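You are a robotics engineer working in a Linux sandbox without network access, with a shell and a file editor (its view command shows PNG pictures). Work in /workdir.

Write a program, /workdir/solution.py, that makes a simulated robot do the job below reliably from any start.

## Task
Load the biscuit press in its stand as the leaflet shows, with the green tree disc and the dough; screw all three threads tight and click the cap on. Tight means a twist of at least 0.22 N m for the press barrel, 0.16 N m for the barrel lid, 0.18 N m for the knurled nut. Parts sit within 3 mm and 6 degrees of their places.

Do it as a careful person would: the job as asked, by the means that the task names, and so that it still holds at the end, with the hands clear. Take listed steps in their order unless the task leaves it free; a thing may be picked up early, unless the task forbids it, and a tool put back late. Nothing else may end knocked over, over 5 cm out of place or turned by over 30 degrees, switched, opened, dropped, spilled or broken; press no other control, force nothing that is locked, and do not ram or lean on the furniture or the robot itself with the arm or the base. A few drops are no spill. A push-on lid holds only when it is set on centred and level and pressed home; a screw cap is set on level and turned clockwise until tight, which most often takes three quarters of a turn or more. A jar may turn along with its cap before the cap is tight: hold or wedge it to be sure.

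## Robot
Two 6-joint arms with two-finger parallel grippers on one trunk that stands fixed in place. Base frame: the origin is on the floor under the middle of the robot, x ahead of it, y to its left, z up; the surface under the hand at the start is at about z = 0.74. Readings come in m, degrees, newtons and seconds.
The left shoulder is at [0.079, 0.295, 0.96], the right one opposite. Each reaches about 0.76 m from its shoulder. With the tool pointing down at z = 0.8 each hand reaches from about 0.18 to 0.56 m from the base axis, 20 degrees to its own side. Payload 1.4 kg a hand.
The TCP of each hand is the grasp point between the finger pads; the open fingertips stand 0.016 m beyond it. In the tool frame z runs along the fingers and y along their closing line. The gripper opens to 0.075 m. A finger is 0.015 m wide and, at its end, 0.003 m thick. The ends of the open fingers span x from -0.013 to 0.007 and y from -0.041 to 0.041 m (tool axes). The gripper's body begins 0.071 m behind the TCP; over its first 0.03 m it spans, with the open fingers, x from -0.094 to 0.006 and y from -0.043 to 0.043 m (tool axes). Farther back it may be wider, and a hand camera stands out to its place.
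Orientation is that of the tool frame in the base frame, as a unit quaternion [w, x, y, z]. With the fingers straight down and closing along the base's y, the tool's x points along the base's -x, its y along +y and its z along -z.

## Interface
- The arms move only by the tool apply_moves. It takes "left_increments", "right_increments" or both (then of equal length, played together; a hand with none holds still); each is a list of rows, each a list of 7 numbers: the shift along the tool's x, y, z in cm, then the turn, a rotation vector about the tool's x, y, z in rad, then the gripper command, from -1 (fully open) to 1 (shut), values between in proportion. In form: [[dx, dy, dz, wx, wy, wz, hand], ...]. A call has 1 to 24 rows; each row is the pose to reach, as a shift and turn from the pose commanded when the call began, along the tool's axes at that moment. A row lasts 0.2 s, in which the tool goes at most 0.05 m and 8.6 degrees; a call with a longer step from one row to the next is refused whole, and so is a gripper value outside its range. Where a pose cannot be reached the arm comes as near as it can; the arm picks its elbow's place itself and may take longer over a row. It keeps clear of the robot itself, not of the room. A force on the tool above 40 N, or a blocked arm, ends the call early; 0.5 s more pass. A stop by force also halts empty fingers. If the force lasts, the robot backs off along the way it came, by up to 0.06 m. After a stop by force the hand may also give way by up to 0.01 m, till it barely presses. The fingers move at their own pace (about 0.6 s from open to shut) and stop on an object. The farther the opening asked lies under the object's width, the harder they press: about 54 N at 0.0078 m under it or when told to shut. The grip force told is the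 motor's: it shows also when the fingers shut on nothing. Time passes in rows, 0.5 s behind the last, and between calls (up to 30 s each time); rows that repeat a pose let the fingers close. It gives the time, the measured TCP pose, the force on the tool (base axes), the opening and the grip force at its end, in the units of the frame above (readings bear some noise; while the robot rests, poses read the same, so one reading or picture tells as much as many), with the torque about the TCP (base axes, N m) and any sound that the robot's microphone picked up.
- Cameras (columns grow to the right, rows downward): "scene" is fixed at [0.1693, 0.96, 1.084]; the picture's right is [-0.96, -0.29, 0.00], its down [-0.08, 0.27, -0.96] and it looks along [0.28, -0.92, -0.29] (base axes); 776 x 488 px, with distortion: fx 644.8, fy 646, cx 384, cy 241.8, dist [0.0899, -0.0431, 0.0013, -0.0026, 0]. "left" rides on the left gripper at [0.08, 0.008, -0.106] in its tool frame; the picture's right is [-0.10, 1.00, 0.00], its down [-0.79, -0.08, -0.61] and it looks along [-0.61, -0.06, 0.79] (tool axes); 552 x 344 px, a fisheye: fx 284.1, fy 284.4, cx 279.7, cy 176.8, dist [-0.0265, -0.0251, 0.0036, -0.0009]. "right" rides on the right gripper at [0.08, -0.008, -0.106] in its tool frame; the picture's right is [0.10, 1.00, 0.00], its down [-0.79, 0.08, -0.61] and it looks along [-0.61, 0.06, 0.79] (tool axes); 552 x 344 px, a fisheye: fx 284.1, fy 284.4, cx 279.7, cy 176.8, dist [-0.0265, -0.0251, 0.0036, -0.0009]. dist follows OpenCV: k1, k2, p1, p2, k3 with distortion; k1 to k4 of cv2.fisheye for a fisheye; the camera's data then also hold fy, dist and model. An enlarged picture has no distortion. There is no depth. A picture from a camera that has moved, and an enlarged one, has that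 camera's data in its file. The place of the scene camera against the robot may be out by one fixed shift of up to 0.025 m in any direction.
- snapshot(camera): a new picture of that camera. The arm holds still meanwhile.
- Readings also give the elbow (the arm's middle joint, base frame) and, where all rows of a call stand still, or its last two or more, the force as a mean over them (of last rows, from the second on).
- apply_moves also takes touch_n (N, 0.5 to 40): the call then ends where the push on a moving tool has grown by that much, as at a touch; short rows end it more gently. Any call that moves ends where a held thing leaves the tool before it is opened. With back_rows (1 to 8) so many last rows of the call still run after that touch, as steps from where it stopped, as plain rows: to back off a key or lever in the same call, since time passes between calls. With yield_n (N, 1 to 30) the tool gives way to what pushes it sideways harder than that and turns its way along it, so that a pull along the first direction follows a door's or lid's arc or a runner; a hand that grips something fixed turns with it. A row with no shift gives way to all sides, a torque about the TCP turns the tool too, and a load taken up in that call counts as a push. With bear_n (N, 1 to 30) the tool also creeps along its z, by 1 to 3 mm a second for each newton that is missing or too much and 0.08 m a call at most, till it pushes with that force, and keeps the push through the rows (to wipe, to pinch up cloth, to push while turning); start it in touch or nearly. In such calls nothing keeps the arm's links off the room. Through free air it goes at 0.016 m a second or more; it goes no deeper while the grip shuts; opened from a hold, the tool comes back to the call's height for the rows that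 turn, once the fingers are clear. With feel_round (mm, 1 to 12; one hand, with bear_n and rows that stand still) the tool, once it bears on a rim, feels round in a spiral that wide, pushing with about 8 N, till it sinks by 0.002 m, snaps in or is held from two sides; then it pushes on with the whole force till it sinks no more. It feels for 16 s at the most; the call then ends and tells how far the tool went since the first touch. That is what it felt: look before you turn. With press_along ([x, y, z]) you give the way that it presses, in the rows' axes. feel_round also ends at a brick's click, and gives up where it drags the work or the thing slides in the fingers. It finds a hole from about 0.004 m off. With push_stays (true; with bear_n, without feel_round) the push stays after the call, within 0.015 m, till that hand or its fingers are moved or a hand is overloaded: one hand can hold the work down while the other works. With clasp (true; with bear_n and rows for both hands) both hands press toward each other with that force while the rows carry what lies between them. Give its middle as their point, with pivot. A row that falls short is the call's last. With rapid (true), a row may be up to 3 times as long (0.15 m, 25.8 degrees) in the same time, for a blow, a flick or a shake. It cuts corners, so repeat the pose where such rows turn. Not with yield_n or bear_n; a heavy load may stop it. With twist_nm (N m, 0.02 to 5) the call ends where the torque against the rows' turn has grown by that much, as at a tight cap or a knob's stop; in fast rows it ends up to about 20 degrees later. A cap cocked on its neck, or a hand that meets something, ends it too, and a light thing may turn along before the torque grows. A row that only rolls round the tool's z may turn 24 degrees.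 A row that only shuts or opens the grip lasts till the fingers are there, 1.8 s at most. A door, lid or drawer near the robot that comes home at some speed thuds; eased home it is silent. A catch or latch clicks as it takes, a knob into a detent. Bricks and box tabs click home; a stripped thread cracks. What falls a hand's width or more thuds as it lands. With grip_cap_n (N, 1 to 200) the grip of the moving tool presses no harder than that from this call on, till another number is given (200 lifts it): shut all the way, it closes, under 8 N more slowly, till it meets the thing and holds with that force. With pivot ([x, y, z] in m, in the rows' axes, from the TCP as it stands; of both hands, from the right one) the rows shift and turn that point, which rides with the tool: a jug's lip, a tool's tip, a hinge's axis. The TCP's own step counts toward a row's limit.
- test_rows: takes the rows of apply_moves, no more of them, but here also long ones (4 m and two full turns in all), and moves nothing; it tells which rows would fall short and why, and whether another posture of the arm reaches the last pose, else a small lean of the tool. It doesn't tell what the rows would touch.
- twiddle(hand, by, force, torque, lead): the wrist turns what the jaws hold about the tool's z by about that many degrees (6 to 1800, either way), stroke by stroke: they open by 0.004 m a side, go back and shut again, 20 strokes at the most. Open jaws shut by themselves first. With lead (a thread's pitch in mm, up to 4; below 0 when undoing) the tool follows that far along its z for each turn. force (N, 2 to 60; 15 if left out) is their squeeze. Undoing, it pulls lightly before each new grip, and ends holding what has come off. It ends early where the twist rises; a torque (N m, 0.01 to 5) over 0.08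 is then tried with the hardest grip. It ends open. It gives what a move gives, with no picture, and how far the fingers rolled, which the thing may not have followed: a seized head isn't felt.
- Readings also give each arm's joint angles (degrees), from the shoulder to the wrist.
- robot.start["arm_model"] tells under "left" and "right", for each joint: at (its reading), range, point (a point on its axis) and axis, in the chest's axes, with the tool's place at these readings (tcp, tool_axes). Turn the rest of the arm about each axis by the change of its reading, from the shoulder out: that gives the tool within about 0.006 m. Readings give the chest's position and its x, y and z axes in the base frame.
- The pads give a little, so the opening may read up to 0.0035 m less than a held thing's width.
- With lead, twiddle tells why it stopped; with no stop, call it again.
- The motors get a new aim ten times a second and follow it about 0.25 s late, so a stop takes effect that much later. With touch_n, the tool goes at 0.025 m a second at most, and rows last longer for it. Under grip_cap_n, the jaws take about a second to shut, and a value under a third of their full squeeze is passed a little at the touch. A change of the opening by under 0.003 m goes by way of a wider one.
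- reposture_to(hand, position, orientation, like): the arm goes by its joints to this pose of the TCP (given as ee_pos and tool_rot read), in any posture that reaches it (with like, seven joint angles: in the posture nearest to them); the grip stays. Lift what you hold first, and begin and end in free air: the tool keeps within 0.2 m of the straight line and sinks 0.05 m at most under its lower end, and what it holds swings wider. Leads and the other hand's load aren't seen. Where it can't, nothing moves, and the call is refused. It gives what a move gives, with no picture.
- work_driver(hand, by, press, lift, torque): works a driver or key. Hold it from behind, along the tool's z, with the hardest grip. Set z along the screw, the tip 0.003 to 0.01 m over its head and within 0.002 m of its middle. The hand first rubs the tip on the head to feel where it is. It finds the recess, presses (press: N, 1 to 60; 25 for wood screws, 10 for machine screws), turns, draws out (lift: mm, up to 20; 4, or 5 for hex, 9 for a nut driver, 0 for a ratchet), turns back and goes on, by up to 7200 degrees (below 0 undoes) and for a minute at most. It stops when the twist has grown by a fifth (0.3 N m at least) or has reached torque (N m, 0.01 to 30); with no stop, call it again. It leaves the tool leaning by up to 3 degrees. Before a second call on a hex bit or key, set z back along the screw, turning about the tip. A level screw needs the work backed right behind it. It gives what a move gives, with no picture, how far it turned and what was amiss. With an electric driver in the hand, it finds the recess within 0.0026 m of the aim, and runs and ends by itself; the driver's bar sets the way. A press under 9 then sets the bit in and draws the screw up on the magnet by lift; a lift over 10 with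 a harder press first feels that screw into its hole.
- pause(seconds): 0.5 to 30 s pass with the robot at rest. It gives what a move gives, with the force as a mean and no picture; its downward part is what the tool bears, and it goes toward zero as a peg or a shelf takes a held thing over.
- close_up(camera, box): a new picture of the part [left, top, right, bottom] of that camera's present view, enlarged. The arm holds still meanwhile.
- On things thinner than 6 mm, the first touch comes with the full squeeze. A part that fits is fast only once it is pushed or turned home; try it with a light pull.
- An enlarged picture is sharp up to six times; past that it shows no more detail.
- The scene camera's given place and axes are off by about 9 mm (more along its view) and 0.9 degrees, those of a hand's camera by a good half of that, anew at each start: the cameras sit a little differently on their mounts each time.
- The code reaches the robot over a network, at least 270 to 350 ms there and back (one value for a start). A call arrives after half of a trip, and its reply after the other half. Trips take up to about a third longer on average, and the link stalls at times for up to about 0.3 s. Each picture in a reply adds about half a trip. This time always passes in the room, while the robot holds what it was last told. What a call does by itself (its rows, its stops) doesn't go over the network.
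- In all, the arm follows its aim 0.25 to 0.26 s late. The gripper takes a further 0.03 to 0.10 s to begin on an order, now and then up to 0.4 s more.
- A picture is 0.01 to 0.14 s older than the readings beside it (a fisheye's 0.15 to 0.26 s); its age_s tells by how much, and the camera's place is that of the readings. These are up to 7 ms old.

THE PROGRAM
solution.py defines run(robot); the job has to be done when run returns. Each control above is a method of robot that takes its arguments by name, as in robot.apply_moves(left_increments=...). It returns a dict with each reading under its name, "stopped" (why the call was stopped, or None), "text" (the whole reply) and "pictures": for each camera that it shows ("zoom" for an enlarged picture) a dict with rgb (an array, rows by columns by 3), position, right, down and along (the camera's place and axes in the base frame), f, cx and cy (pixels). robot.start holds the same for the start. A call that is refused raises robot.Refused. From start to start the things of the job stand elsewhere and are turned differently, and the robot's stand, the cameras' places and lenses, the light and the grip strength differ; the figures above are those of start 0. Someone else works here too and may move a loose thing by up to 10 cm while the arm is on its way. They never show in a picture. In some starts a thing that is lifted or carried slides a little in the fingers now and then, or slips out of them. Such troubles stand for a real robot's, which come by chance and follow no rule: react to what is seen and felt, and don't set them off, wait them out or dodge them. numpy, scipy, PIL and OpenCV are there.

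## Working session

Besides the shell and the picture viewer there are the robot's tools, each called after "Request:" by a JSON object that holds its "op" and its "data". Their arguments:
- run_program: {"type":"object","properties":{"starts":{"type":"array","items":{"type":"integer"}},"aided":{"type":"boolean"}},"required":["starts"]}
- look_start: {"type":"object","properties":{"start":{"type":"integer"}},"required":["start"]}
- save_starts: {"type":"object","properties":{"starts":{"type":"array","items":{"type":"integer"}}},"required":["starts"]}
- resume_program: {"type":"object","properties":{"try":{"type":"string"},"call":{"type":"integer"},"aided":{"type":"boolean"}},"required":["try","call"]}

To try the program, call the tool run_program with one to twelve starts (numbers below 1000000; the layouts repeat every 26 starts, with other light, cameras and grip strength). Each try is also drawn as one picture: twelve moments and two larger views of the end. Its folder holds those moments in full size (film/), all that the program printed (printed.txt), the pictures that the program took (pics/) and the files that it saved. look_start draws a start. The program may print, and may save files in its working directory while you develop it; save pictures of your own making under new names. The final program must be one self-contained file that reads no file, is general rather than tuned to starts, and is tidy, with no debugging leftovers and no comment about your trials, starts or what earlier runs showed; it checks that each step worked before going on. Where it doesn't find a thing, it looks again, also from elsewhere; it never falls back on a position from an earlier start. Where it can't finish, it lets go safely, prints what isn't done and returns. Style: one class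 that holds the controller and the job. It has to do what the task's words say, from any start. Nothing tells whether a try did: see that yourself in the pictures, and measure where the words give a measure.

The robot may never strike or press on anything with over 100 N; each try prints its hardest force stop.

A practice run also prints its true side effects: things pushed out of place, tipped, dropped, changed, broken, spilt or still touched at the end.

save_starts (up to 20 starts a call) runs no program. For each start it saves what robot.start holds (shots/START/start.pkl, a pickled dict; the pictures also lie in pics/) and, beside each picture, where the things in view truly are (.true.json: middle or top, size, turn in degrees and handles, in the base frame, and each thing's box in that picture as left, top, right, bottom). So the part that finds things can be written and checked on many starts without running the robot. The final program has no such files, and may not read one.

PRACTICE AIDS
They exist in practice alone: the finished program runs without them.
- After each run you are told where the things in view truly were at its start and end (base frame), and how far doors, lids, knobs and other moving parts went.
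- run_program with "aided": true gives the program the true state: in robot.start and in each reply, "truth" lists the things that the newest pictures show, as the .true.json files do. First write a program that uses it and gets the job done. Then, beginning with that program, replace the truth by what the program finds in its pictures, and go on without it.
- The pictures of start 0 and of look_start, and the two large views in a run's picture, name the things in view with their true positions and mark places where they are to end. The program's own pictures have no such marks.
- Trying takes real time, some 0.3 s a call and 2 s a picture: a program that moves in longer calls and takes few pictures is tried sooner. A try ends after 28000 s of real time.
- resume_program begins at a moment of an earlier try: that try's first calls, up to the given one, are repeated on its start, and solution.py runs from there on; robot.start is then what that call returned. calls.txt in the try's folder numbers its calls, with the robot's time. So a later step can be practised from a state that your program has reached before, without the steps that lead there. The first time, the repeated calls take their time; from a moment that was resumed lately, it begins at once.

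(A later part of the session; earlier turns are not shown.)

```bash
cd /workdir && cat src/h_moving.py src/i_handling.py
```

```text
    # --------------------------------------------------------------------------------- moving

    def send(self, hand, aims, **options):
        """Sends the tool through these commanded poses; false if the call was stopped on the way."""
        arm, poses = self.arms[hand], []
        for start, end in zip([arm.command, *aims], aims):
            poses += straight(start, end, 0.045, 8.4 * DEG)
        for first in range(0, len(poses), 24):
            batch = np.array(poses[first:first + 24])
            moves = inv(arm.command) @ batch
            rows = np.c_[100 * moves[:, :3, 3], as_step(moves)[:, 3:], [arm.jaw] * len(batch)]
            self.take_in(self.robot.apply_moves(**{hand + "_increments": rows.round(6).tolist()}, **options))
            self.loosen((hand, "play"), PLAY * np.array([1.2, 0.3, 0.3, 0.3, 1, 1]))
            arm.command = batch[-1]
            stopped = self.reply["stopped"] or "out of reach" in self.reply["text"]
            for side in HANDS if stopped else ():
                self.arms[side].command = self.read_tool(side)
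            for name in self.held(hand):
                if self.opening(hand) < 3 * MM or "left the tool" in self.reply["text"]:
                    self.forget(name)
                    raise RuntimeError(f"the {name} slipped out of the fingers")
            if stopped:
                return False
        return True

    def set_jaws(self, hand, opening, squeeze=200):
        self.arms[hand].jaw = float(np.clip(1 - 2 * opening / FULL_OPENING, -1, 1))
        self.send(hand, [self.arms[hand].command], grip_cap_n=squeeze)

    def drive(self, hand, path, trust=0, push=0, leads=None, **options):
        """Follows a row of joint readings, each joint led by as much as its friction holds it back.
        In free air a share (trust) of the miss at the end is made up for in the moves that follow."""
        arm = self.arms[hand]
        friction = FRICTION + FRICTION_BY_LOAD * np.abs(joint_loads(hand, path, ARM_WEIGHTS))
        if leads is None:
            lead, leads = (solve_joints(hand, arm.command) - arm.joints) / friction[0], []
            for step in np.diff(np.r_[[arm.joints], path], axis=0):
                lead = np.clip(lead + step / (0.05 * DEG), -1, 1)
                leads.append(lead)
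        strain = joint_loads(hand, path, [(6, PAD, 1)]) * np.reshape(push, (-1, 1)) / STIFFNESS
        done = self.send(hand, frames(hand, path + friction * leads + strain)[6], **options)
        if done and np.ptp(path[-8:, 0]) > BACKLASH:
            arm.joints[0] = solve_joints(hand, self.read_tool(hand))[0] - BACKLASH * leads[-1][0]
        miss = as_step(inv(frames(hand, path[-1])[6]) @ frames(hand, arm.joints)[6])
        if done and norm(miss[:3]) < 0.02:
            arm.command = arm.command @ as_pose(miss * np.repeat([trust, min(trust, 0.3)], 3))
        return done

    def glide(self, hand, goal, pace=0.012, **options):
        """Moves the tool straight to a true pose, or as far as it reaches, by about so much each row.
        A stretched arm goes more slowly."""
        elbow = min(self.arms[hand].joints[2], self.joints_for(hand, goal)[2])
        pace = min(pace, np.interp(elbow, [STRETCHED, 65 * DEG], [3 * MM, pace]))
        poses = np.array(straight(self.pose(hand), goal, pace, 5 * pace))
        path = np.r_[[self.arms[hand].joints], self.joints_for(hand, poses)]
        return self.drive(hand, eased(path[path[:, 2] >= min(path[0, 2], 24 * DEG)]), **options)

    def off(self, name, goal, upward=0.55):
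        """How far a thing is from a pose, with this weight on its height."""
        return norm((goal - self.pose(name))[:3, 3] * [1, 1, upward])

    def settle(self, hand, name, goal, within=1.1 * MM, upward=0.55):
        """Lowers the free tool until it, or the thing that it holds, rests at a true pose; false if something
        holds it up. As every joint comes from the same side each time, its friction acts alike and is made up for."""
        arm, tool, heights = self.arms[hand], goal @ inv(self.pose(name)) @ self.pose(hand), []
        high, low = self.joints_for(hand, rise(np.array([6 * MM, 0])) @ tool)
        shares, trusts = np.array([0.5, 1, 1, 0.85, 0.65, 0.45, 0.28, 0.14, 0.05, 0])[:, None], (0.9, 0.6, 0.5, 0.5)
        path = low + shares * np.copysign(np.maximum(np.abs(high - low), 0.2 * DEG), high - low)
        for trust in trusts:
            if self.off(name, goal, upward) < within:
                return True
            path[0] = (arm.joints + path[1]) / 2
            self.drive(hand, path, trust, leads=(2 * shares - 1) * np.sign(high - low))
            heights.append((self.pose(name) - goal)[Z, 3])
        if min(heights) < 1.5 * MM:
            return True
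        arm.command = rise(-np.dot(trusts, heights)) @ arm.command
        return False

    def held(self, hand):
        return [name for name in self.things if self.parent[name] == hand]

    def solids(self, ignore=()):
        known = [name for name in self.things if name not in ignore]
        return [(self.pose(name), solid) for name in known for solid in SOLIDS[name]] + ROBOT_BODY

    def obstacles(self, hand, ignore=()):
        other = self.true_frames(OTHER[hand], self.arms[OTHER[hand]].joints)
        return self.solids([*ignore, *self.held(hand)]) + arm_solids(other, self.opening(OTHER[hand]))

    def gaps(self, hand, joints, opening=FULL_OPENING, solids=None):
        """For each posture, the gaps that the arm and its load leave to the table and the obstacles."""
        balls = hand_balls(opening)
        # The robot keeps its gripper, where it reads it to be, some way off its own body.
        spare = clearance(carried(frames(hand, joints)[6], balls), balls[:, 3] + 0.014 * (balls[:, X] < 0.02), ROBOT_BODY)
        if solids is None:
            # A part that has not been found could stand anywhere.
            solids = self.obstacles(hand) + [(rise(TABLE), post(2000, 0, 135))] * bool(self.missing())
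            for name in self.held(hand):
                points = apply(self.value[name], MESHES[name].edges[::14, 0])
                balls = np.r_[balls, np.c_[points, np.zeros(len(points))]]
        return np.c_[arm_gaps(self.true_frames(hand, joints), balls, solids), spare[:, 1:].min(1)]

    def route(self, hand, stops):
        """Rows of joint readings through some postures, each row short enough for the arm."""
        path = [stops[0]]
        for start, end in zip(stops, stops[1:]):
            tools = frames(hand, np.linspace(start, end, 9))[6]
            rates = 8 * as_step(inv(tools[:-1]) @ tools[1:])
            rows = max(norm(rates[:, :3], axis=1).max() / 0.03, norm(rates[:, 3:], axis=1).max() / (5.8 * DEG),
                       abs(end[1] - start[1]) / (2.5 * DEG) * (max(start[1], end[1]) > 58 * DEG))
            path += list(np.linspace(start, end, int(rows) + 2)[1:])

    def travel(self, hand, goal):
        """Goes through free air to a posture; false if there is no way."""
        start = self.arms[hand].joints
        up, back = np.array([0, -1, 0, 1, 0, 0]) * DEG, np.array([0, -2, 1.3, 0.7, 0, 0]) * DEG
        detours = [[]] + [vias for lift in (6 * up, 6 * back, 14 * up, 14 * back, 26 * up)
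                          for vias in ([start + lift], [goal + lift], [start + lift, goal + lift])]
        detours += [[np.r_[start[0], PARKED[1:]], np.r_[goal[0], PARKED[1:]]]]
        detours += [[(start + goal) / 2 + 12 * back + self.random.normal(0, 20 * DEG, 6)] for _ in range(30)]
        opening, best = self.opening(hand), (np.inf, None)
        ends = self.gaps(hand, np.array([start, goal]), opening)
        for tried, vias in enumerate(detours):
            path = self.route(hand, [start, *(np.clip(via, *JOINT_LIMITS) for via in vias), goal])
            fine = np.linspace(path[:-1], path[1:], 2, endpoint=False, axis=1).reshape(-1, 6)
            gained = np.arange(len(fine))[:, None] * 1.5 * MM
            wanted = np.minimum(np.minimum(ends[0] + gained, ends[1] + gained[::-1]) - 3 * MM, 0.03)
            gaps = self.gaps(hand, fine, opening)
            lack = max((wanted - gaps).max(), 0)
            if (gaps > np.minimum(wanted - 3 * MM, 5 * MM)).all() and lack < best[0]:
                best = lack, path
            if best[0] <= tried * 0.5 * MM:
                break
        return best[1] is not None and self.drive(hand, eased(best[1]), 0.3)

    def go(self, hand, tool):
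        joints = self.joints_for(hand, tool)
        if joint_room(joints) < 0 or not self.travel(hand, joints):
            raise RuntimeError(f"the {hand} hand found no free way")

    def park(self, hand):
        if np.abs(self.arms[hand].joints - PARKED).max() > 3 * DEG:
            self.travel(hand, PARKED)

    # ------------------------------------------------------------------- choosing and taking grips

    @staticmethod
    def grips(name, final):
        """Tool poses in a part's frame, by symmetry and kind of grip, and what each kind costs. Final
        grips can put the part in its place; the others only move or turn it on the table."""
        spec = PARTS[name]
        width, heights, pitches, shallows = spec.width, [spec.grip], spec.pitches, [0]
        sides, outs = (np.radians([0, -13, 13, -26, 26]), [0] if final else [0, -0.044]) if name == "bar" else ([0], [0])
        if not final:
            pitches = np.radians([35, 45, 25, 51, 54, 15, 56, 57.5, 58.5, 0, -15, -30, -45, 68, 80, 90, -60, -75])
            shallows = [0, 4 * MM, 8 * MM]
            if name in TURNING_GRIPS:
                width, *heights = np.array(TURNING_GRIPS[name]) * MM
        rank, height, side, out, shallow = grid(range(len(pitches)), heights, sides, outs, shallows)
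        kinds = shift(out, 0, 0) @ grip_pose(side, pitches[rank], np.abs(height)) @ rise(-shallow)
        symmetries, over = turn(Z, np.arange(0, 6.2, spec.period)), rise(HEIGHT[name]) @ turn(X, np.pi)
        kinds[height < 0] = over @ kinds[height < 0]
        if name == "dough":
            symmetries = np.r_[symmetries, symmetries @ over]
        opening = min(width + 0.022, FULL_OPENING)
        balls, solids = hand_balls(opening), [(np.eye(4), solid) for solid in SOLIDS[name]]
        fits = clearance(carried(kinds, balls), balls[:, 3], solids)[:, 1:].min(1) > MM
        fits &= (shallow < 6 * MM) | (np.abs(pitches[rank]) < 59 * DEG)
        costs = 0.3 * np.minimum(rank, 10) + np.abs(side) - 40 * out + 700 * shallow
        return Record(poses=symmetries[:, None] @ kinds[fits], costs=costs[fits], width=width, opening=opening)

    def rate(self, hand, opening, solids, stages):
        """How cramped each grip is over some stages; infinite where out of reach or in touch."""
        cost = np.where(carried(stages[0], hand_balls(opening)[::5])[..., Z].min(-1) > TABLE, 0, np.inf)
        for tools in stages:
            live = np.isfinite(cost)
            joints = self.joints_for(hand, tools[live])
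            room = joint_room(joints)
            added = np.where(room > DEG, np.clip(1 - room / (20 * DEG), 0, 1) ** 2, np.inf)
            gaps = self.gaps(hand, joints[room > DEG], opening, solids)
            added[room > DEG] += np.where(gaps > 0, 2 * np.clip(1 - gaps / 0.025, 0, 1) ** 2, np.inf).sum(-1)
            added += 8 * np.clip((50 * DEG - joints[:, 2]) / (30 * DEG), 0, 1) ** 2
            added += sum(2 * (np.abs(tools[live] - tool).max((1, 2), initial=0) < 0.1) for tool in self.missed)
            cost[live] += added + 0.1 * ((joints - JOINT_ZEROS)[:, 4:] ** 2).sum(1)
        return cost

    def rate_grips(self, name, pose, grips, lift=0.04):
        """What it costs to take or leave a part at a pose, by hand, symmetry and kind of grip."""
        tools, solids = pose @ grips.poses, self.solids([name])
        return np.array([self.rate(hand, grips.opening, solids, [tools, backed_off(tools), rise(lift) @ tools])
                         for hand in HANDS])

    def choose(self, source, grips, take, put, target=None):
        """The best hand and grips to move a part, from the costs of taking and of leaving it."""
        cost = take.min(1) + put.min(1) + grips.costs
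        side, kind = np.unravel_index(cost.argmin(), cost.shape)
        take, put = (grips.poses[costs[side, :, kind].argmin(), kind] for costs in (take, put))
        elbow = self.joints_for(HANDS[side], source @ take)[2] if cost.min() < np.inf else 0
        return Record(cost=cost.min(), hand=HANDS[side], grips=grips, take=take, put=put, target=target, elbow=elbow)

    def plan(self, name, source):
        """A plan to bring a part from a pose to its place."""
        spec, grips = PARTS[name], self.grips(name, True)
        place = self.pose("stand") @ turn(Z, spec.yaw) @ rise(spec.gates[-1].end + 2 * MM)
        put = self.rate_grips(name, place, grips, spec.gates[0].mouth - spec.gates[-1].end + 0.012)
        return self.choose(source, grips, self.rate_grips(name, source, grips), put)

    def free_places(self, name):
        """Level poses on bare table with room around for a part, in no order."""
        reach = int((RADIUS[name] + 0.02) / CELL)
        points = CELLS[cv2.erode(self.bare.astype(np.uint8), np.ones((2 * reach,) * 2)) > 0]
        nearest = np.minimum(*(norm((points - shoulder(hand))[:, :2], axis=1) for hand in HANDS))
        room = clearance(points[:, None], 0, self.solids([name]))[:, 1:].min(1)
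        points = self.random.permutation(points[(nearest > 0.25) & (nearest < 0.55) & (room > 0.08)])
        return shift(*points.T) @ turn(Z, self.random.uniform(0, 2 * np.pi, len(points)))

    def plan_stopover(self, name):
        """A plan to set a part down where it can be gripped anew: for its place or, if it has to be turned
        further, for one more stopover."""
        source, grips, spots = self.pose(name), self.grips(name, False), self.free_places(name)
        places = rests = spots[:30]
        if lean(source) > 40 * DEG and name in HALFWAY:
            places, rests = (np.r_[places, spots[-60:] @ grounded(name, turn(Y, tilt * DEG))] for tilt in HALFWAY[name])
        puts = np.array([self.rate_grips(name, rise(2 * MM) @ place, grips) for place in places])
        onward, stops = np.array([self.plan(name, rest).cost for rest in rests]), puts.min(2)
        onward = np.minimum(onward, ((stops[:, None] + stops + grips.costs).min((2, 3)) + onward).min(1) + 5)
        take = self.rate_grips(name, source, grips)
        return min((self.choose(source, grips, take, put + cost, place) for put, cost, place in zip(puts, onward, places)),
                   key=lambda plan: plan.cost)

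    def plan_drag(self, name):
        """A plan to slide a flat part over the table, to where there is room and reach to grip it."""
        pose, solids, best = self.pose(name), self.solids([name]), Record(cost=np.inf, elbow=0)
        tools = shift(*apply(pose, [0, 0, DRAG_HEIGHTS[name]])) @ touch_poses(range(-30, 61, 10), (-90, 0, 90))
        starts = {hand: self.rate(hand, 0, solids, [tools, backed_off(tools)]) for hand in HANDS}
        rim, grips = apply(pose, MESHES[name].edges[::7, 0]), self.grips(name, False)
        room = min(5 * MM, clearance(rim, 0, solids)[1:].min() - MM)
        for length, direction in product((0.04, 0.07), np.arange(0, 360, 20) * DEG):
            ways = shift(*np.outer([np.cos(direction), np.sin(direction), 0], [length / 2, length]))
            if (clearance(rim + ways[:, None, :3, 3], 0, solids)[:, 1:].min() < room
                    or norm((CELLS[self.bare] - (ways[1] @ pose)[:3, 3])[:, :2], axis=1).min() > 0.015):
                continue
            onward = min(self.rate(hand, grips.opening, solids, [ways[1] @ pose @ grips.poses[:, ::3]]).min()
                         for hand in HANDS)
            for hand in HANDS:
                k = np.argsort(starts[hand])[:30]
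                half, whole = ways[:, None] @ tools[k]
                cost = 3 * onward + starts[hand][k] + self.rate(hand, 0, solids, [half, whole, backed_off(whole)])
                if cost.min() < best.cost:
                    tool = tools[k[cost.argmin()]]
                    best = Record(cost=cost.min(), hand=hand, touch=inv(pose) @ tool, way=ways[1],
                                  elbow=self.joints_for(hand, tool)[2])
        return best

    def plan_unjam(self):
        """A plan to slide the disc, which stands aslant in the ring, up onto the rim where it can be gripped.
        Until its high edge is over the rim, a touch near the low edge levers that up."""
        pose, solids = self.pose("disc"), self.solids(["disc", "ring", "stand"])
        uphill = -pose[:3, Z] * [1, 1, 0] / np.sin(lean(pose))
        way, ahead = apply(self.pose("ring"), [0, 0, HEIGHT["ring"]]) + 0.022 * uphill - pose[:3, 3], 4 * MM
        if way @ uphill > 0.015:
            way, ahead = 0.01 * uphill, -0.013
        point = apply(pose, [0, 0, 6 * MM]) + ahead * (uphill + [0, 0, np.tan(lean(pose))])
        tools = shift(*point) @ touch_poses((20, 30, 40), [0]) @ shift(-FINGER_FRONT * MM, 0, 0)
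        costs = {hand: self.rate(hand, 0, solids, [tools, backed_off(tools)]) - lean(tools) for hand in HANDS}
        hand = min(HANDS, key=lambda side: costs[side].min())
        return Record(hand=hand, touch=inv(pose) @ tools[costs[hand].argmin()], way=shift(*way))

    def drag(self, name, plan):
        """Slides a part with the shut fingertips. It has to be looked for afterwards."""
        hand = plan.hand
        self.park(OTHER[hand])
        self.set_jaws(hand, 0)
        self.go(hand, backed_off(self.pose(name) @ plan.touch))
        if self.confirm(hand, name):
            tool = self.pose(name) @ plan.touch
            self.glide(hand, rise(0.022) @ tool)
            self.settle(hand, hand, rise(0.016) @ tool, 2 * MM)
            self.glide(hand, rise(-6 * MM) @ tool, 3 * MM)
            self.drive(hand, self.joints_for(hand, rise(np.array([-5, -3, -1]) * MM) @ tool), push=[1, 2, 3])
            self.glide(hand, plan.way @ tool, 5 * MM, push=3)
            self.glide(hand, rise(0.025) @ self.pose(hand))
            self.value[name] = plan.way @ self.pose(name)
            self.forget(name)
        self.let_go(hand)

    def pick(self, name, plan):
        hand, width = plan.hand, plan.grips.width
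        self.park(OTHER[hand])
        self.go(hand, backed_off(self.pose(name) @ plan.take))
        for _ in range(2):
            if not self.confirm(hand, name):
                raise RuntimeError(f"the {name} is not where it was")
            self.set_jaws(hand, plan.grips.opening)
            self.glide(hand, backed_off(self.pose(name) @ plan.take, 0.3))
            if self.look(hand, [name]):
                break
            self.glide(hand, backed_off(self.pose(name) @ plan.take))
        self.glide(hand, backed_off(self.pose(name) @ plan.take, 0.2))
        self.settle(hand, hand, self.pose(name) @ plan.take, 1.6 * MM, 0.9)
        for _ in range(3) if name == "disc" else ():
            # The disc's lower half has to stay free, so the fingertips' height matters.
            if not self.look(hand, [name]) or self.off(hand, self.pose(name) @ plan.take, 3) < 1.8 * MM:
                break
            self.settle(hand, hand, self.pose(name) @ plan.take, 1.7 * MM, 3)
        self.set_jaws(hand, 0, 4 if name == "dough" else 200)
        if abs(self.opening(hand) - width + MM) > 5 * MM and not (name == "bar" and self.opening(hand) > width / 2):
            self.missed.append(self.pose(name) @ plan.take)
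            self.forget(name)
            raise RuntimeError(f"the fingers missed the {name}")
        miss = as_step(inv(self.pose(hand) @ PAD) @ self.pose(name) @ plan.take @ PAD) * [1, 0, 1, 0, 1, 0]
        self.assume(name, PAD @ as_pose(miss) @ inv(plan.put @ PAD), doubts(0.7, 1, 1, 1), hand)
        self.lift(name, 0.04)

    def on_press(self, name):
        return norm((self.pose(name) - self.pose("stand"))[:2, 3]) < 0.03

    def lift(self, name, least):
        """Raises a held part by at least so much, and clear of the press if it is on it."""
        way = max(least, (PARTS[name].gates[0].mouth + 0.025 - self.height(name)) * self.on_press(name))
        self.glide(self.parent[name], rise(way) @ self.pose(self.parent[name]), 8 * MM)

    def check_hold(self, name):
        """Sees how a part sits in the fingers by now."""
        for doubt in (SLIDE, 3 * SLIDE):
            self.loosen(name, doubt)
            if self.look(self.parent[name], [name]):
                return

    def let_go(self, hand):
        self.set_jaws(hand, self.opening(hand) + 0.018)
        self.glide(hand, backed_off(self.pose(hand)))
        self.set_jaws(hand, FULL_OPENING)

    def set_down(self, name, place):
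        hand = self.parent[name]
        self.go(hand, rise(0.04) @ place @ inv(self.value[name]))
        self.check_hold(name)
        self.glide(hand, rise(0.012) @ place @ inv(self.value[name]), trust=0.8)
        self.glide(hand, rise(-1.5 * MM) @ place @ inv(self.value[name]), 3 * MM)
        self.assume(name, place, doubts(4, 0.3, 0.1, 10))
        if lean(place) > 10 * DEG:
            self.forget(name)
        self.let_go(hand)

    def put_aside(self, hand):
        """Sets what a hand holds down on a free place nearby: upright if it can, else as it is held."""
        for name in self.held(hand):
            spots, opening = self.free_places(name)[:300], self.opening(hand) + 0.018
            places = np.r_[spots, spots @ grounded(name, self.pose(name))]
            tools = places @ inv(self.value[name])
            cost = self.rate(hand, opening, self.obstacles(hand), [rise(3 * MM) @ tools, backed_off(tools)])
            cost += 3 * norm((places - self.pose(name))[:, :3, 3], axis=1) + np.repeat([0, 20], len(spots))
            self.set_down(name, places[cost.argmin()])

    def fetch(self, name):
        """Takes a part up with a grip that can put it in its place."""
        for _ in range(6):
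            self.search()
            hand = HANDS[int(self.middle(name)[Y] < 0)]
            self.park(OTHER[hand])
            if self.view(hand, self.middle(name), 0.3, 50, ignore=[name]):
                self.confirm(hand, name)
                self.scan(hand)
                self.search()
            plan = self.plan(name, self.pose(name))
            if plan.elbow < STRETCHED:
                plan = min(plan, self.plan_stopover(name), key=lambda option: option.cost)
            if plan.elbow < STRETCHED and name in DRAG_HEIGHTS:
                slide = self.plan_drag(name)
                if slide.elbow > plan.elbow + 5 * DEG:
                    self.drag(name, slide)
                    continue
            if plan.cost == np.inf:
                break
            self.pick(name, plan)
            if plan.target is None:
                return
            self.set_down(name, plan.target)
        raise RuntimeError(f"no grip on the {name} can bring it to its place")
```

```bash
cd /workdir && cat src/j_job.py; cat c59.py; cat e6.py
```

```text
    # ------------------------------------------------------------------- putting parts in place

    def watch(self, hand, point, elevation=25):
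        """Sets a hand's camera to see a point from the side while the other hand works there."""
        views = self.viewpoints(hand, point, [0.3, 0.36, 0.42, 0.48], [8, 18, 28, 40, 55], self.mounted())
        working = heading(self.pose(OTHER[hand])[:, Z])
        cost = (np.cos(views.azimuth - working) ** 2 + np.abs(views.elevation - elevation * DEG) + views.blocked
                + 4 * np.abs(views.distance - 0.37) + self.random.uniform(0, 0.2, len(views.joints)))
        return any(self.travel(hand, views.joints[k]) for k in np.argsort(cost)[:3])

    def height(self, name):
        return self.pose(name)[Z, 3] - self.pose("stand")[Z, 3]

    def above(self, gate, height, name):
        """The pose of a held part on the axis of a gate, this high above the table. It is upright, but where
        there is room and the arm would be stretched, it tips a little."""
        axis, stand, hold = self.pose(gate.guide), self.pose("stand"), self.value[name]
        point = apply(axis, [0, 0, (height - self.height(gate.guide)) / axis[Z, Z]])
        room = height > gate.mouth + 0.02 or (name in ("bar", "nut") and gate.guide == "plunger")
        tools = (shift(*point) @ turn(Z, heading(stand[:, X]) + PARTS[name].yaw) @ inv(hold)
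                 @ PAD @ turn(Y, -np.arange(9 if room else 1) * DEG) @ inv(PAD))
        return tools[np.minimum(self.joints_for(self.parent[name], tools)[:, 2], 48 * DEG).argmax()] @ hold

    def inspect(self, name, guide, hands):
        """Looks at a part and its guide, and counts the cameras that saw both."""
        count = 0
        for hand in hands:
            names = list(dict.fromkeys(["stand", guide, name]))
            seen = self.look(hand, names, self.pose(name)[:3, 3], 0.09)
            count += name in seen and len(seen) > 1
        return count

    def lowest(self, name):
        """How low a held part may go before the fingertips come near the rim of what takes it."""
        tips = apply(inv(self.value[name]), np.array([[FINGER_FRONT, 0, FINGER[-1, 0]]]) * MM)
        rim = PARTS[name].gates[0]
        return 0 if rim.guide == "plunger" else rim.mouth + {"dough": 4, "disc": 0}.get(name, 2) * MM - tips[0, Z]

    def align(self, name, gate, aside):
        """Lines a held part up just above a gate, but for an offset."""
        hand, rounds = self.parent[name], 0
        # Seen along the fingers, the squeezed dough is out of shape.
        cameras = [OTHER[hand]] if name == "dough" else [hand, OTHER[hand]]
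        for tried in range(8):
            if self.inspect(name, gate.guide, cameras) < (1 if tried else len(cameras)):
                self.loosen(name, SLIDE)
                self.loosen("stand", doubts(15, 0, 0, 4) * (tried - rounds))
                self.watch(OTHER[hand], self.pose(name)[:3, 3])
                self.look(OTHER[hand], ["stand"], self.middle("stand"), 0.17)
                continue
            goal = shift(*aside, 0) @ self.above(gate, max(gate.mouth + 3 * MM, self.lowest(name)), name)
            if self.off(name, goal) < (1 + 0.2 * rounds) * MM or rounds > 3:
                return
            if not self.settle(hand, name, goal):
                self.glide(hand, rise(8 * MM) @ self.pose(hand), 4 * MM)
                self.loosen(name, 2 * SLIDE)
                continue
            rounds += 1
        raise RuntimeError(f"the {name} was not seen over its place")

    def lower(self, name, gate):
        """Lowers a held part through a gate, bit by bit, rubbing round where it catches; true if it ends
        deep enough and on the axis."""
        hand, end = self.parent[name], max(gate.end, self.lowest(name))
        hold = inv(self.above(gate, self.height(name), name)) @ self.pose(hand)
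        angles, radii = np.arange(14) * np.pi / 4, np.r_[0, 0.5, [1] * 10, 0.5, 0]
        for height in steps(self.height(name), end, 0.012):
            if not self.glide(hand, self.above(gate, height, name) @ hold, 4 * MM):
                return False
            if self.height(name) > height + 2.5 * MM:
                rub = shift(*1.4 * MM * radii * [np.cos(angles), np.sin(angles)], -MM)
                tool = self.above(gate, self.height(name), name) @ hold
                self.drive(hand, self.joints_for(hand, rub @ tool), push=1.2 * radii)
            if self.height(name) > height + 3 * MM:
                return False
        if name == "disc":
            # Let go off the middle, it would tip on the ring's chamfer and jam.
            self.inspect(name, gate.guide, HANDS)
        return self.off(name, self.above(gate, end, name), 0) < {"disc": 1.8, "dough": 4}.get(name, 2.8) * MM

    def insert(self, name):
        hand, gates = self.parent[name], PARTS[name].gates
        self.go(hand, self.above(gates[0], gates[0].mouth + 0.025, name) @ inv(self.value[name]))
        self.watch(OTHER[hand], self.pose(name)[:3, 3] - [0, 0, 0.02])
        self.loosen(name, SLIDE)
        self.snapped = False
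        for gate in gates:
            for tried in range(4):
                self.align(name, gate, self.random.normal(0, 0.4 * MM * tried, 2))
                if self.lower(name, gate):
                    break
                self.glide(hand, rise(gate.mouth + 9 * MM - self.height(name)) @ self.pose(hand), 6 * MM)
                self.loosen(name, SLIDE / 2)
                self.loosen((hand, "play"), np.full(6, BACKLASH))
            else:
                raise RuntimeError(f"the {name} catches on the {gate.guide}")

    def orbit(self, hand, tool, angles, lead=0):
        """Joint readings that swing the tool from a pose round the press, sinking with a thread."""
        axis = shift(*self.pose("stand")[:3, 3])
        return self.joints_for(hand, rise(angles / (2 * np.pi) * lead) @ axis @ turn(Z, angles) @ inv(axis) @ tool)

    def swing_room(self, hand, tool, opening):
        """The least and the greatest angle by which the tool can swing from a pose round the press."""
        angles = np.arange(-100, 101, 5) * DEG
        joints = self.orbit(hand, tool, angles)
        gaps = self.gaps(hand, joints, opening, self.obstacles(hand, self.mounted()[1:])).min(-1)
        shut = angles[(joint_room(joints) < 3 * DEG) | (gaps < 0.012) | (np.abs(np.cos(joints[:, 4])) > 0.72)]
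        free = (angles > shut[shut < 0].max(initial=-np.pi)) & (angles < shut[shut > 0].min(initial=np.pi))
        free &= joints[:, 2] > min(STRETCHED, joints[free, 2].max() - 14 * DEG)
        return angles[free].min(), angles[free].max()

    def swung(self, hand, tool):
        return wrap(heading(self.pose(hand)[:, Y]) - heading(tool[:, Y]))

    def twist(self, hand):
        """The torque that resists a clockwise turn round the press."""
        lever = (self.pose(hand) - self.pose("stand"))[:3, 3]
        return self.reply[hand + "_ft_torque"][Z] + np.cross(lever, self.reply[hand + "_force"])[Z]

    def regrip(self, hand, tool, angle, width):
        """Lets go of a part on the press, swings back by the fingers and grips it again."""
        self.set_jaws(hand, width + 0.014)
        angles = steps(self.swung(hand, tool), angle, 7.3 * DEG)
        arch = rise(np.minimum(np.arange(len(angles))[::-1], 3) * MM)
        path = self.orbit(hand, arch @ tool, angles)
        self.drive(hand, eased(np.r_[[self.arms[hand].joints], path]), 0.4)
        self.settle(hand, hand, self.true_frames(hand, path[-1])[6], 3.2 * MM, 1)
        self.set_jaws(hand, 0)
        if abs(self.opening(hand) - width + MM) > 5 * MM:
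            raise RuntimeError("the fingers lost their hold on the press")

    def screw(self, name):
        """Turns a part clockwise, stroke by stroke, until it is down and the twist is ample."""
        hand, spec = self.parent[name], PARTS[name]
        azimuth, pitch = heading(self.pose(hand)[:, Z]), np.pi - lean(self.pose(hand))
        height, width, left = spec.grip + MM, spec.width, (spec.gates[-1].end - spec.seat) / spec.lead * 2 * np.pi
        tool, idle, push, down = self.pose(hand), [0.1], 5, False
        self.assume(name, rise(spec.gates[-1].end), doubts(0.7, 0.7, 1), "stand")
        for stroke in range(40):
            if stroke and name == "lid":
                pitch, height, width = 59 * DEG, -MM, 54.7 * MM  # its neck would slip, its rim does not
            if stroke:
                tool = shift(*self.pose("stand")[:3, 3]) @ grip_pose(azimuth, pitch, self.height(name) + height)
            end, start = self.swing_room(hand, tool, width + 0.014)
            if stroke:
                self.regrip(hand, tool, min(start, (start + end) / 2 + 15 * DEG) if down else start, width)
            if not down:
                way = 120 * DEG if left < 100 * DEG else min(120 * DEG, left - 45 * DEG)
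                turned, free = self.stroke(hand, name, tool, min(self.swung(hand, tool) - end, way), left, idle)
                left -= turned
                if not free or stroke % 2:
                    self.look(OTHER[hand], ["stand", name], self.middle("barrel"), 0.115)
                down = not free and self.height(name) < spec.seat + 1.5 * MM
            if down and self.swung(hand, tool) - end > min(24 * DEG, (start - end) / 2):
                if self.tighten(hand, tool, end, np.median(idle), push):
                    return
                push, down = push + 2, False
            if push > 13:
                break
        raise RuntimeError(f"the {name} does not come tight")

    def stroke(self, hand, name, tool, way, left, idle):
        """Turns a part with a light push, slowly where little of its thread is left. Gives the angle and
        whether it turned freely; if so, the twist is added to those of idle turning."""
        spec, start = PARTS[name], self.swung(hand, tool)
        angles = steps(start, start - max(way, 5 * DEG), (4 if left < 100 * DEG else 7.3) * DEG)
        path = self.orbit(hand, rise(-start / (2 * np.pi) * spec.lead) @ tool, angles, spec.lead)
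        free = self.drive(hand, path, push=np.minimum(1.5 * np.arange(1, len(path) + 1), 3), twist_nm=0.2)
        turned = start - self.swung(hand, tool)
        if free:
            idle.append(self.twist(hand))
            self.drive(hand, path[[-1, -1]], push=[1, -0.5])
        self.value[name] = self.value[name] @ rise(max(-turned / (2 * np.pi) * spec.lead, spec.seat - self.height(name)))
        self.loosen(name, doubts(0.3, 0.5, 0.5))
        self.loosen("stand", doubts(0.7, 0, 0, 1 if free else 4))
        return turned, free

    def tighten(self, hand, tool, end, idle, push):
        """Winds the twist up in small steps, well past that of idle turning; false if the part still turns."""
        start = self.swung(hand, tool)
        for count, angle in enumerate(steps(start, max(end, start - 24 * DEG), 2.1 * DEG)):
            pushes = np.minimum(push, [2.5 + 5 * count, 5 + 5 * count])
            self.drive(hand, self.orbit(hand, tool, angle + np.array([DEG, 0])), push=pushes)
            if self.twist(hand) > idle + 0.42:
                break
        tight = self.twist(hand) > idle + 0.32
        back = np.linspace(angle, self.swung(hand, tool), 4)
        self.drive(hand, self.orbit(hand, tool, back[[1, 2, 3, 3]]), push=np.array([1, 0.7, 0.3, -0.1]) * push)
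        self.loosen("stand", doubts(1.5, 0, 0, 4))
        return tight

    def steady(self, hand):
        """Grips the rod just above the nut, so that a push on the cap does not squash the dough."""
        azimuth, pitch = grid(np.arange(0, 360, 6) * DEG, np.array([56, 64, 72, 80, 88]) * DEG)
        grips = grip_pose(azimuth, pitch, 0.143)
        tools = self.pose("stand") @ grips
        cost = self.rate(hand, 0.024, self.obstacles(hand, ["plunger", "nut", "lid"]), [tools, tools @ rise(-0.05)])
        if cost.min() == np.inf:
            return False
        self.set_jaws(hand, 0.024)
        if not self.travel(hand, self.joints_for(hand, tools[cost.argmin()] @ rise(-0.05))):
            return False
        self.look(hand, ["plunger", "lid", "nut"], self.middle("nut"), 0.07)
        self.glide(hand, rise(5 * MM) @ self.pose("stand") @ grips[cost.argmin()])
        self.settle(hand, hand, self.pose("stand") @ grips[cost.argmin()])
        self.glide(hand, rise(-6 * MM) @ self.pose("stand") @ grips[cost.argmin()], 3 * MM)
        self.set_jaws(hand, 0)
        return True

    def click(self, name):
        """Presses a part down ever harder until it snaps on."""
        hand = self.parent[name]
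        self.steady(OTHER[hand])
        tool = self.pose(hand)
        for push in range(3, 22, 3):
            tool[Z, 3] = self.pose(hand)[Z, 3]
            self.drive(hand, self.joints_for(hand, np.array([tool] * 3)), push=push - np.arange(3)[::-1])
            if self.snapped:
                break
        self.drive(hand, self.joints_for(hand, np.array([tool] * 3)), push=np.linspace(push, 0, 4)[1:])
        if not self.snapped:
            raise RuntimeError(f"the {name} did not click")

    def sits(self, name, height):
        """Whether a part is seen on the press at this height. If not, it counts as loose again."""
        place = rise(height) @ turn(Z, PARTS[name].yaw)
        middle = apply(self.pose("stand") @ place, [0, 0, HEIGHT[name] / 2])
        for tried in range(3):
            for hand in HANDS if tried else ():
                self.watch(hand, middle, 25 + 20 * (height < 0.02))
            doubt = doubts(0.8, 1.5, 1.5, 3) * (1 + tried)
            self.assume(name, place, doubt, "stand")
            shots = [self.snap(hand, middle, 0.1) for hand in HANDS]
            for shot, other in product(shots, self.mounted()[:-1]):
                self.observe(shot, other)
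            if name == "disc":
                self.assume_best(name, [place, *DISC_MISHAPS], doubt, shots)
            seen = any([self.observe(shot, name) for shot in shots])
            miss = np.abs(as_step(inv(place) @ self.value[name]))
            if seen and (miss < doubts(4, 2.7, 5, 4.5 if name == "bar" else 180)).all():
                return True
        self.attach(name, None, doubts(1, 1, 1))
        if not seen:
            self.forget(name)
        return False

    def assume_best(self, name, places, doubt, shots):
        """Puts a part at that one of some places on the stand which best fits the shots."""
        scores = []
        for place in places:
            self.assume(name, place, doubts(1.5, 1, 3), "stand")
            scores.append(sum(self.match(shot, name).score for shot in shots))
        self.assume(name, places[np.argmax(scores)], doubt, "stand")

    def mount(self, name):
        """One attempt to bring a part to its place and make it fast."""
        spec = PARTS[name]
        self.fetch(name)
        hand = self.parent[name]
        self.insert(name)
        if spec.lead:
            self.screw(name)
        if name == "cap":
            self.click(name)
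        self.attach(name, "stand", doubts(1, 1.5, 1))
        self.let_go(hand)
        self.withdraw()
        if not self.sits(name, spec.seat):
            if not spec.lead and name != "cap":
                raise RuntimeError(f"the {name} has not settled in its place")
            print(f"The {name} was felt to be fast, but it is not seen in its place.")
            self.assume(name, rise(spec.seat), doubts(1, 1.5, 1), "stand")

    def withdraw(self):
        """Brings both hands away from the work, the upper one first; a part that is held stays in the hand."""
        for hand in sorted(HANDS, key=lambda side: -self.pose(side)[Z, 3]):
            if self.held(hand):
                self.lift(self.held(hand)[0], 0)
            elif self.arms[hand].jaw > -1:
                self.let_go(hand)

    def take_stock(self, name):
        """Finds how a part lies that was lost over the press, and frees it if it has jammed; true if it fell
        into its place and needs no more work."""
        spec = PARTS[name]
        for _ in range(3):
            if name not in self.known or not self.on_press(name):
                break
            if name not in self.things and self.sits(name, spec.gates[-1].end if spec.lead else spec.seat):
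                if not spec.lead and name != "cap":
                    return True
                self.attach(name, None, doubts(1, 1, 1))
            if name != "disc" or name not in self.things or lean(self.pose(name)) < 8 * DEG:
                break
            self.drag(name, self.plan_unjam())
        return False

    def step(self, name):
        """Mounts a part, starting over from wherever it is after a mishap."""
        self.missed = []
        for _ in range(7):
            try:
                if not self.take_stock(name):
                    self.mount(name)
                return
            except (RuntimeError, ValueError, self.robot.Refused) as trouble:
                if name in self.mounted():
                    raise
                print(f"Trying again: {trouble}.")
                self.retire()
        raise RuntimeError(f"the {name} could not be put in its place")

    def retire(self):
        """Sets down whatever is still held and brings both hands clear."""
        self.withdraw()
        for hand in sorted(HANDS, key=self.held):
            self.put_aside(hand)
            self.park(hand)

    def load(self):
        undone = list(PARTS)
        try:
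            self.survey()
            while undone:
                self.step(undone[0])
                undone.pop(0)
        except Exception as trouble:
            print(f"Stopped: {trouble}. Not done: {', '.join(undone)}.")
        else:
            print("The press is loaded, its three threads are tight and the cap has clicked on.")
        try:
            self.retire()
        except Exception as trouble:
            print(f"The hands could not be cleared: {trouble}.")


def run(robot):
    PressLoader(robot).load()
from off import *
seen={}
for f in sorted(glob.glob('runs/04[5-7]_*/state_ring.pkl')): seen[int(f.split('start')[1].split('/')[0])%26]=f.split('/')[1]
rng=np.random.default_rng(int(sys.argv[1]))
def prep(run,tag):
    d=state(run,tag);t=table_cells(d.bare,np.array([d.middle(n) for n in d.things if n!='leaflet']));d.bare&=t
    for h in HANDS: d.assume(h+' wall',wall_pose(t,h),np.zeros(6))
    return d
if __name__=='__main__':
  for L,run in sorted(seen.items())[int(sys.argv[1])::2][:4]:
    for name,tilt in (('ring',180),('barrel',90),('plunger',96.6),('lid',132.5),('cap',180),('cap',64),('dough',90)):
        try: d=prep(run,name)
        except FileNotFoundError: continue
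        for _ in range(100):
            p=d.pose('stand')[:3,3]+rng.normal(0,.13,3)*[1,1,0]
            if p[0]>.27 and p[0]<.62 and clearance(p[None],RADIUS[name],d.solids([name]))[1:].min()>0: break
        d.value[name]=shift(*p)@turn(Z,rng.uniform(0,6.3))@grounded(name,turn(Y,tilt*DEG));out=[];t0=time.time()
        for k in range(4):
            pl=d.plan(name,d.pose(name))
            if pl.elbow<STRETCHED: pl=min(pl,d.plan_stopover(name),key=lambda o:o.cost)
            out.append('%s c%.0f p%.0f'%(pl.hand[0],pl.cost,180-lean(pl.put)/DEG)+('' if pl.target is None else ' ->%.0f'%(lean(pl.target)/DEG)))
            if pl.cost==np.inf or pl.target is None: break
            T=pl.target
            if lean(T)>.1: T=shift(*apply(T,[0,0,HEIGHT[name]/2])[:2],TABLE)@turn(Z,heading(T[:,Z]))@grounded(name,turn(Y,HALFWAY[name][1]*DEG)@turn(Z,30*DEG))
            d.value[name]=T
        print(L,name,tilt,p[:2],'%.0fs'%(time.time()-t0),' | '.join(out),[(d.pose(h+' wall')[:2,3]).round(2) for h in HANDS] if name=='ring' else '',flush=True)


def told(d, name):
    d.robot.snapshot(camera='left'); d.robot.snapshot(camera='right'); t = d.robot.truth
    return '%s true %s tilt %s' % (name, ((np.array(t[name]['centre']) - [*t['stand']['centre'][:2], .74]) * 1e3).round(), t[name]['tilt'])
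def disc_drops(d):
    rng = np.random.default_rng(int(d.reply['left_ee_pos'][0] * 1e5)); d.survey(); d.step('ring'); name = 'disc'; d.save(name); gate = PARTS[name].gates[0]
    for k in range(7):
        try:
            if d.take_stock(name): print('XX SEATED', told(d, name)); break
            if k: print('XX STOCK', told(d, name), 'est', name in d.things, ((d.pose(name) - d.pose('stand'))[:3, 3] * 1e3).round(), round(lean(d.pose(name)) / DEG))
            d.fetch(name); hand = d.parent[name]
            d.go(hand, d.above(gate, gate.mouth + 0.025, name) @ inv(d.value[name])); d.inspect(name, 'ring', [hand])
            a, r, h = rng.uniform(0, 6.3), rng.uniform(4.5, 13), rng.uniform(3, 18)
            d.settle(hand, name, shift(r * MM * np.cos(a), r * MM * np.sin(a), 0) @ d.above(gate, gate.mouth + h * MM, name))
            d.forget(name); d.set_jaws(hand, 0.06); d.robot.pause(seconds=1); print('XX DROP r %.0f h %.0f' % (r, h), told(d, name)); d.retire()
        except RuntimeError as e: print('XX', e, told(d, name)); d.retire()
    d.retire()
def drops(d):
    rng = np.random.default_rng(int(d.reply['left_ee_pos'][0] * 1e5)); d.survey()
    for name in rng.permutation(['ring', 'barrel', 'plunger', 'lid', 'cap', 'nut', 'dough', 'bar']).tolist() + rng.permutation(['ring', 'barrel', 'plunger', 'lid', 'cap']).tolist():
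        gate = PARTS[name].gates[0]; d.save(name); d.missed = []
        try:
            d.fetch(name); hand = d.parent[name]
            goal = d.joints_for(hand, d.above(gate, gate.mouth + 0.025, name) @ inv(d.value[name])); f = rng.uniform(0.1, 0.9)
            d.travel(hand, d.arms[hand].joints * (1 - f) + goal * f); z = d.height(name)
            d.forget(name); d.set_jaws(hand, 0.075); d.robot.pause(seconds=2); print('XX DROP h %.0f' % (z * 1e3), told(d, name)); d.retire()
        except RuntimeError as e: print('XX first', e, told(d, name)); d.retire()
        for k in range(3):
            try: d.fetch(name); print('XX GOT', told(d, name)); d.retire(); break
            except RuntimeError as e: print('XX', e, told(d, name)); d.retire()
            if d.missing() and k: return
def experiment(d):
    (disc_drops if int(os.getcwd().split('start')[-1]) % 2 else drops)(d)
```

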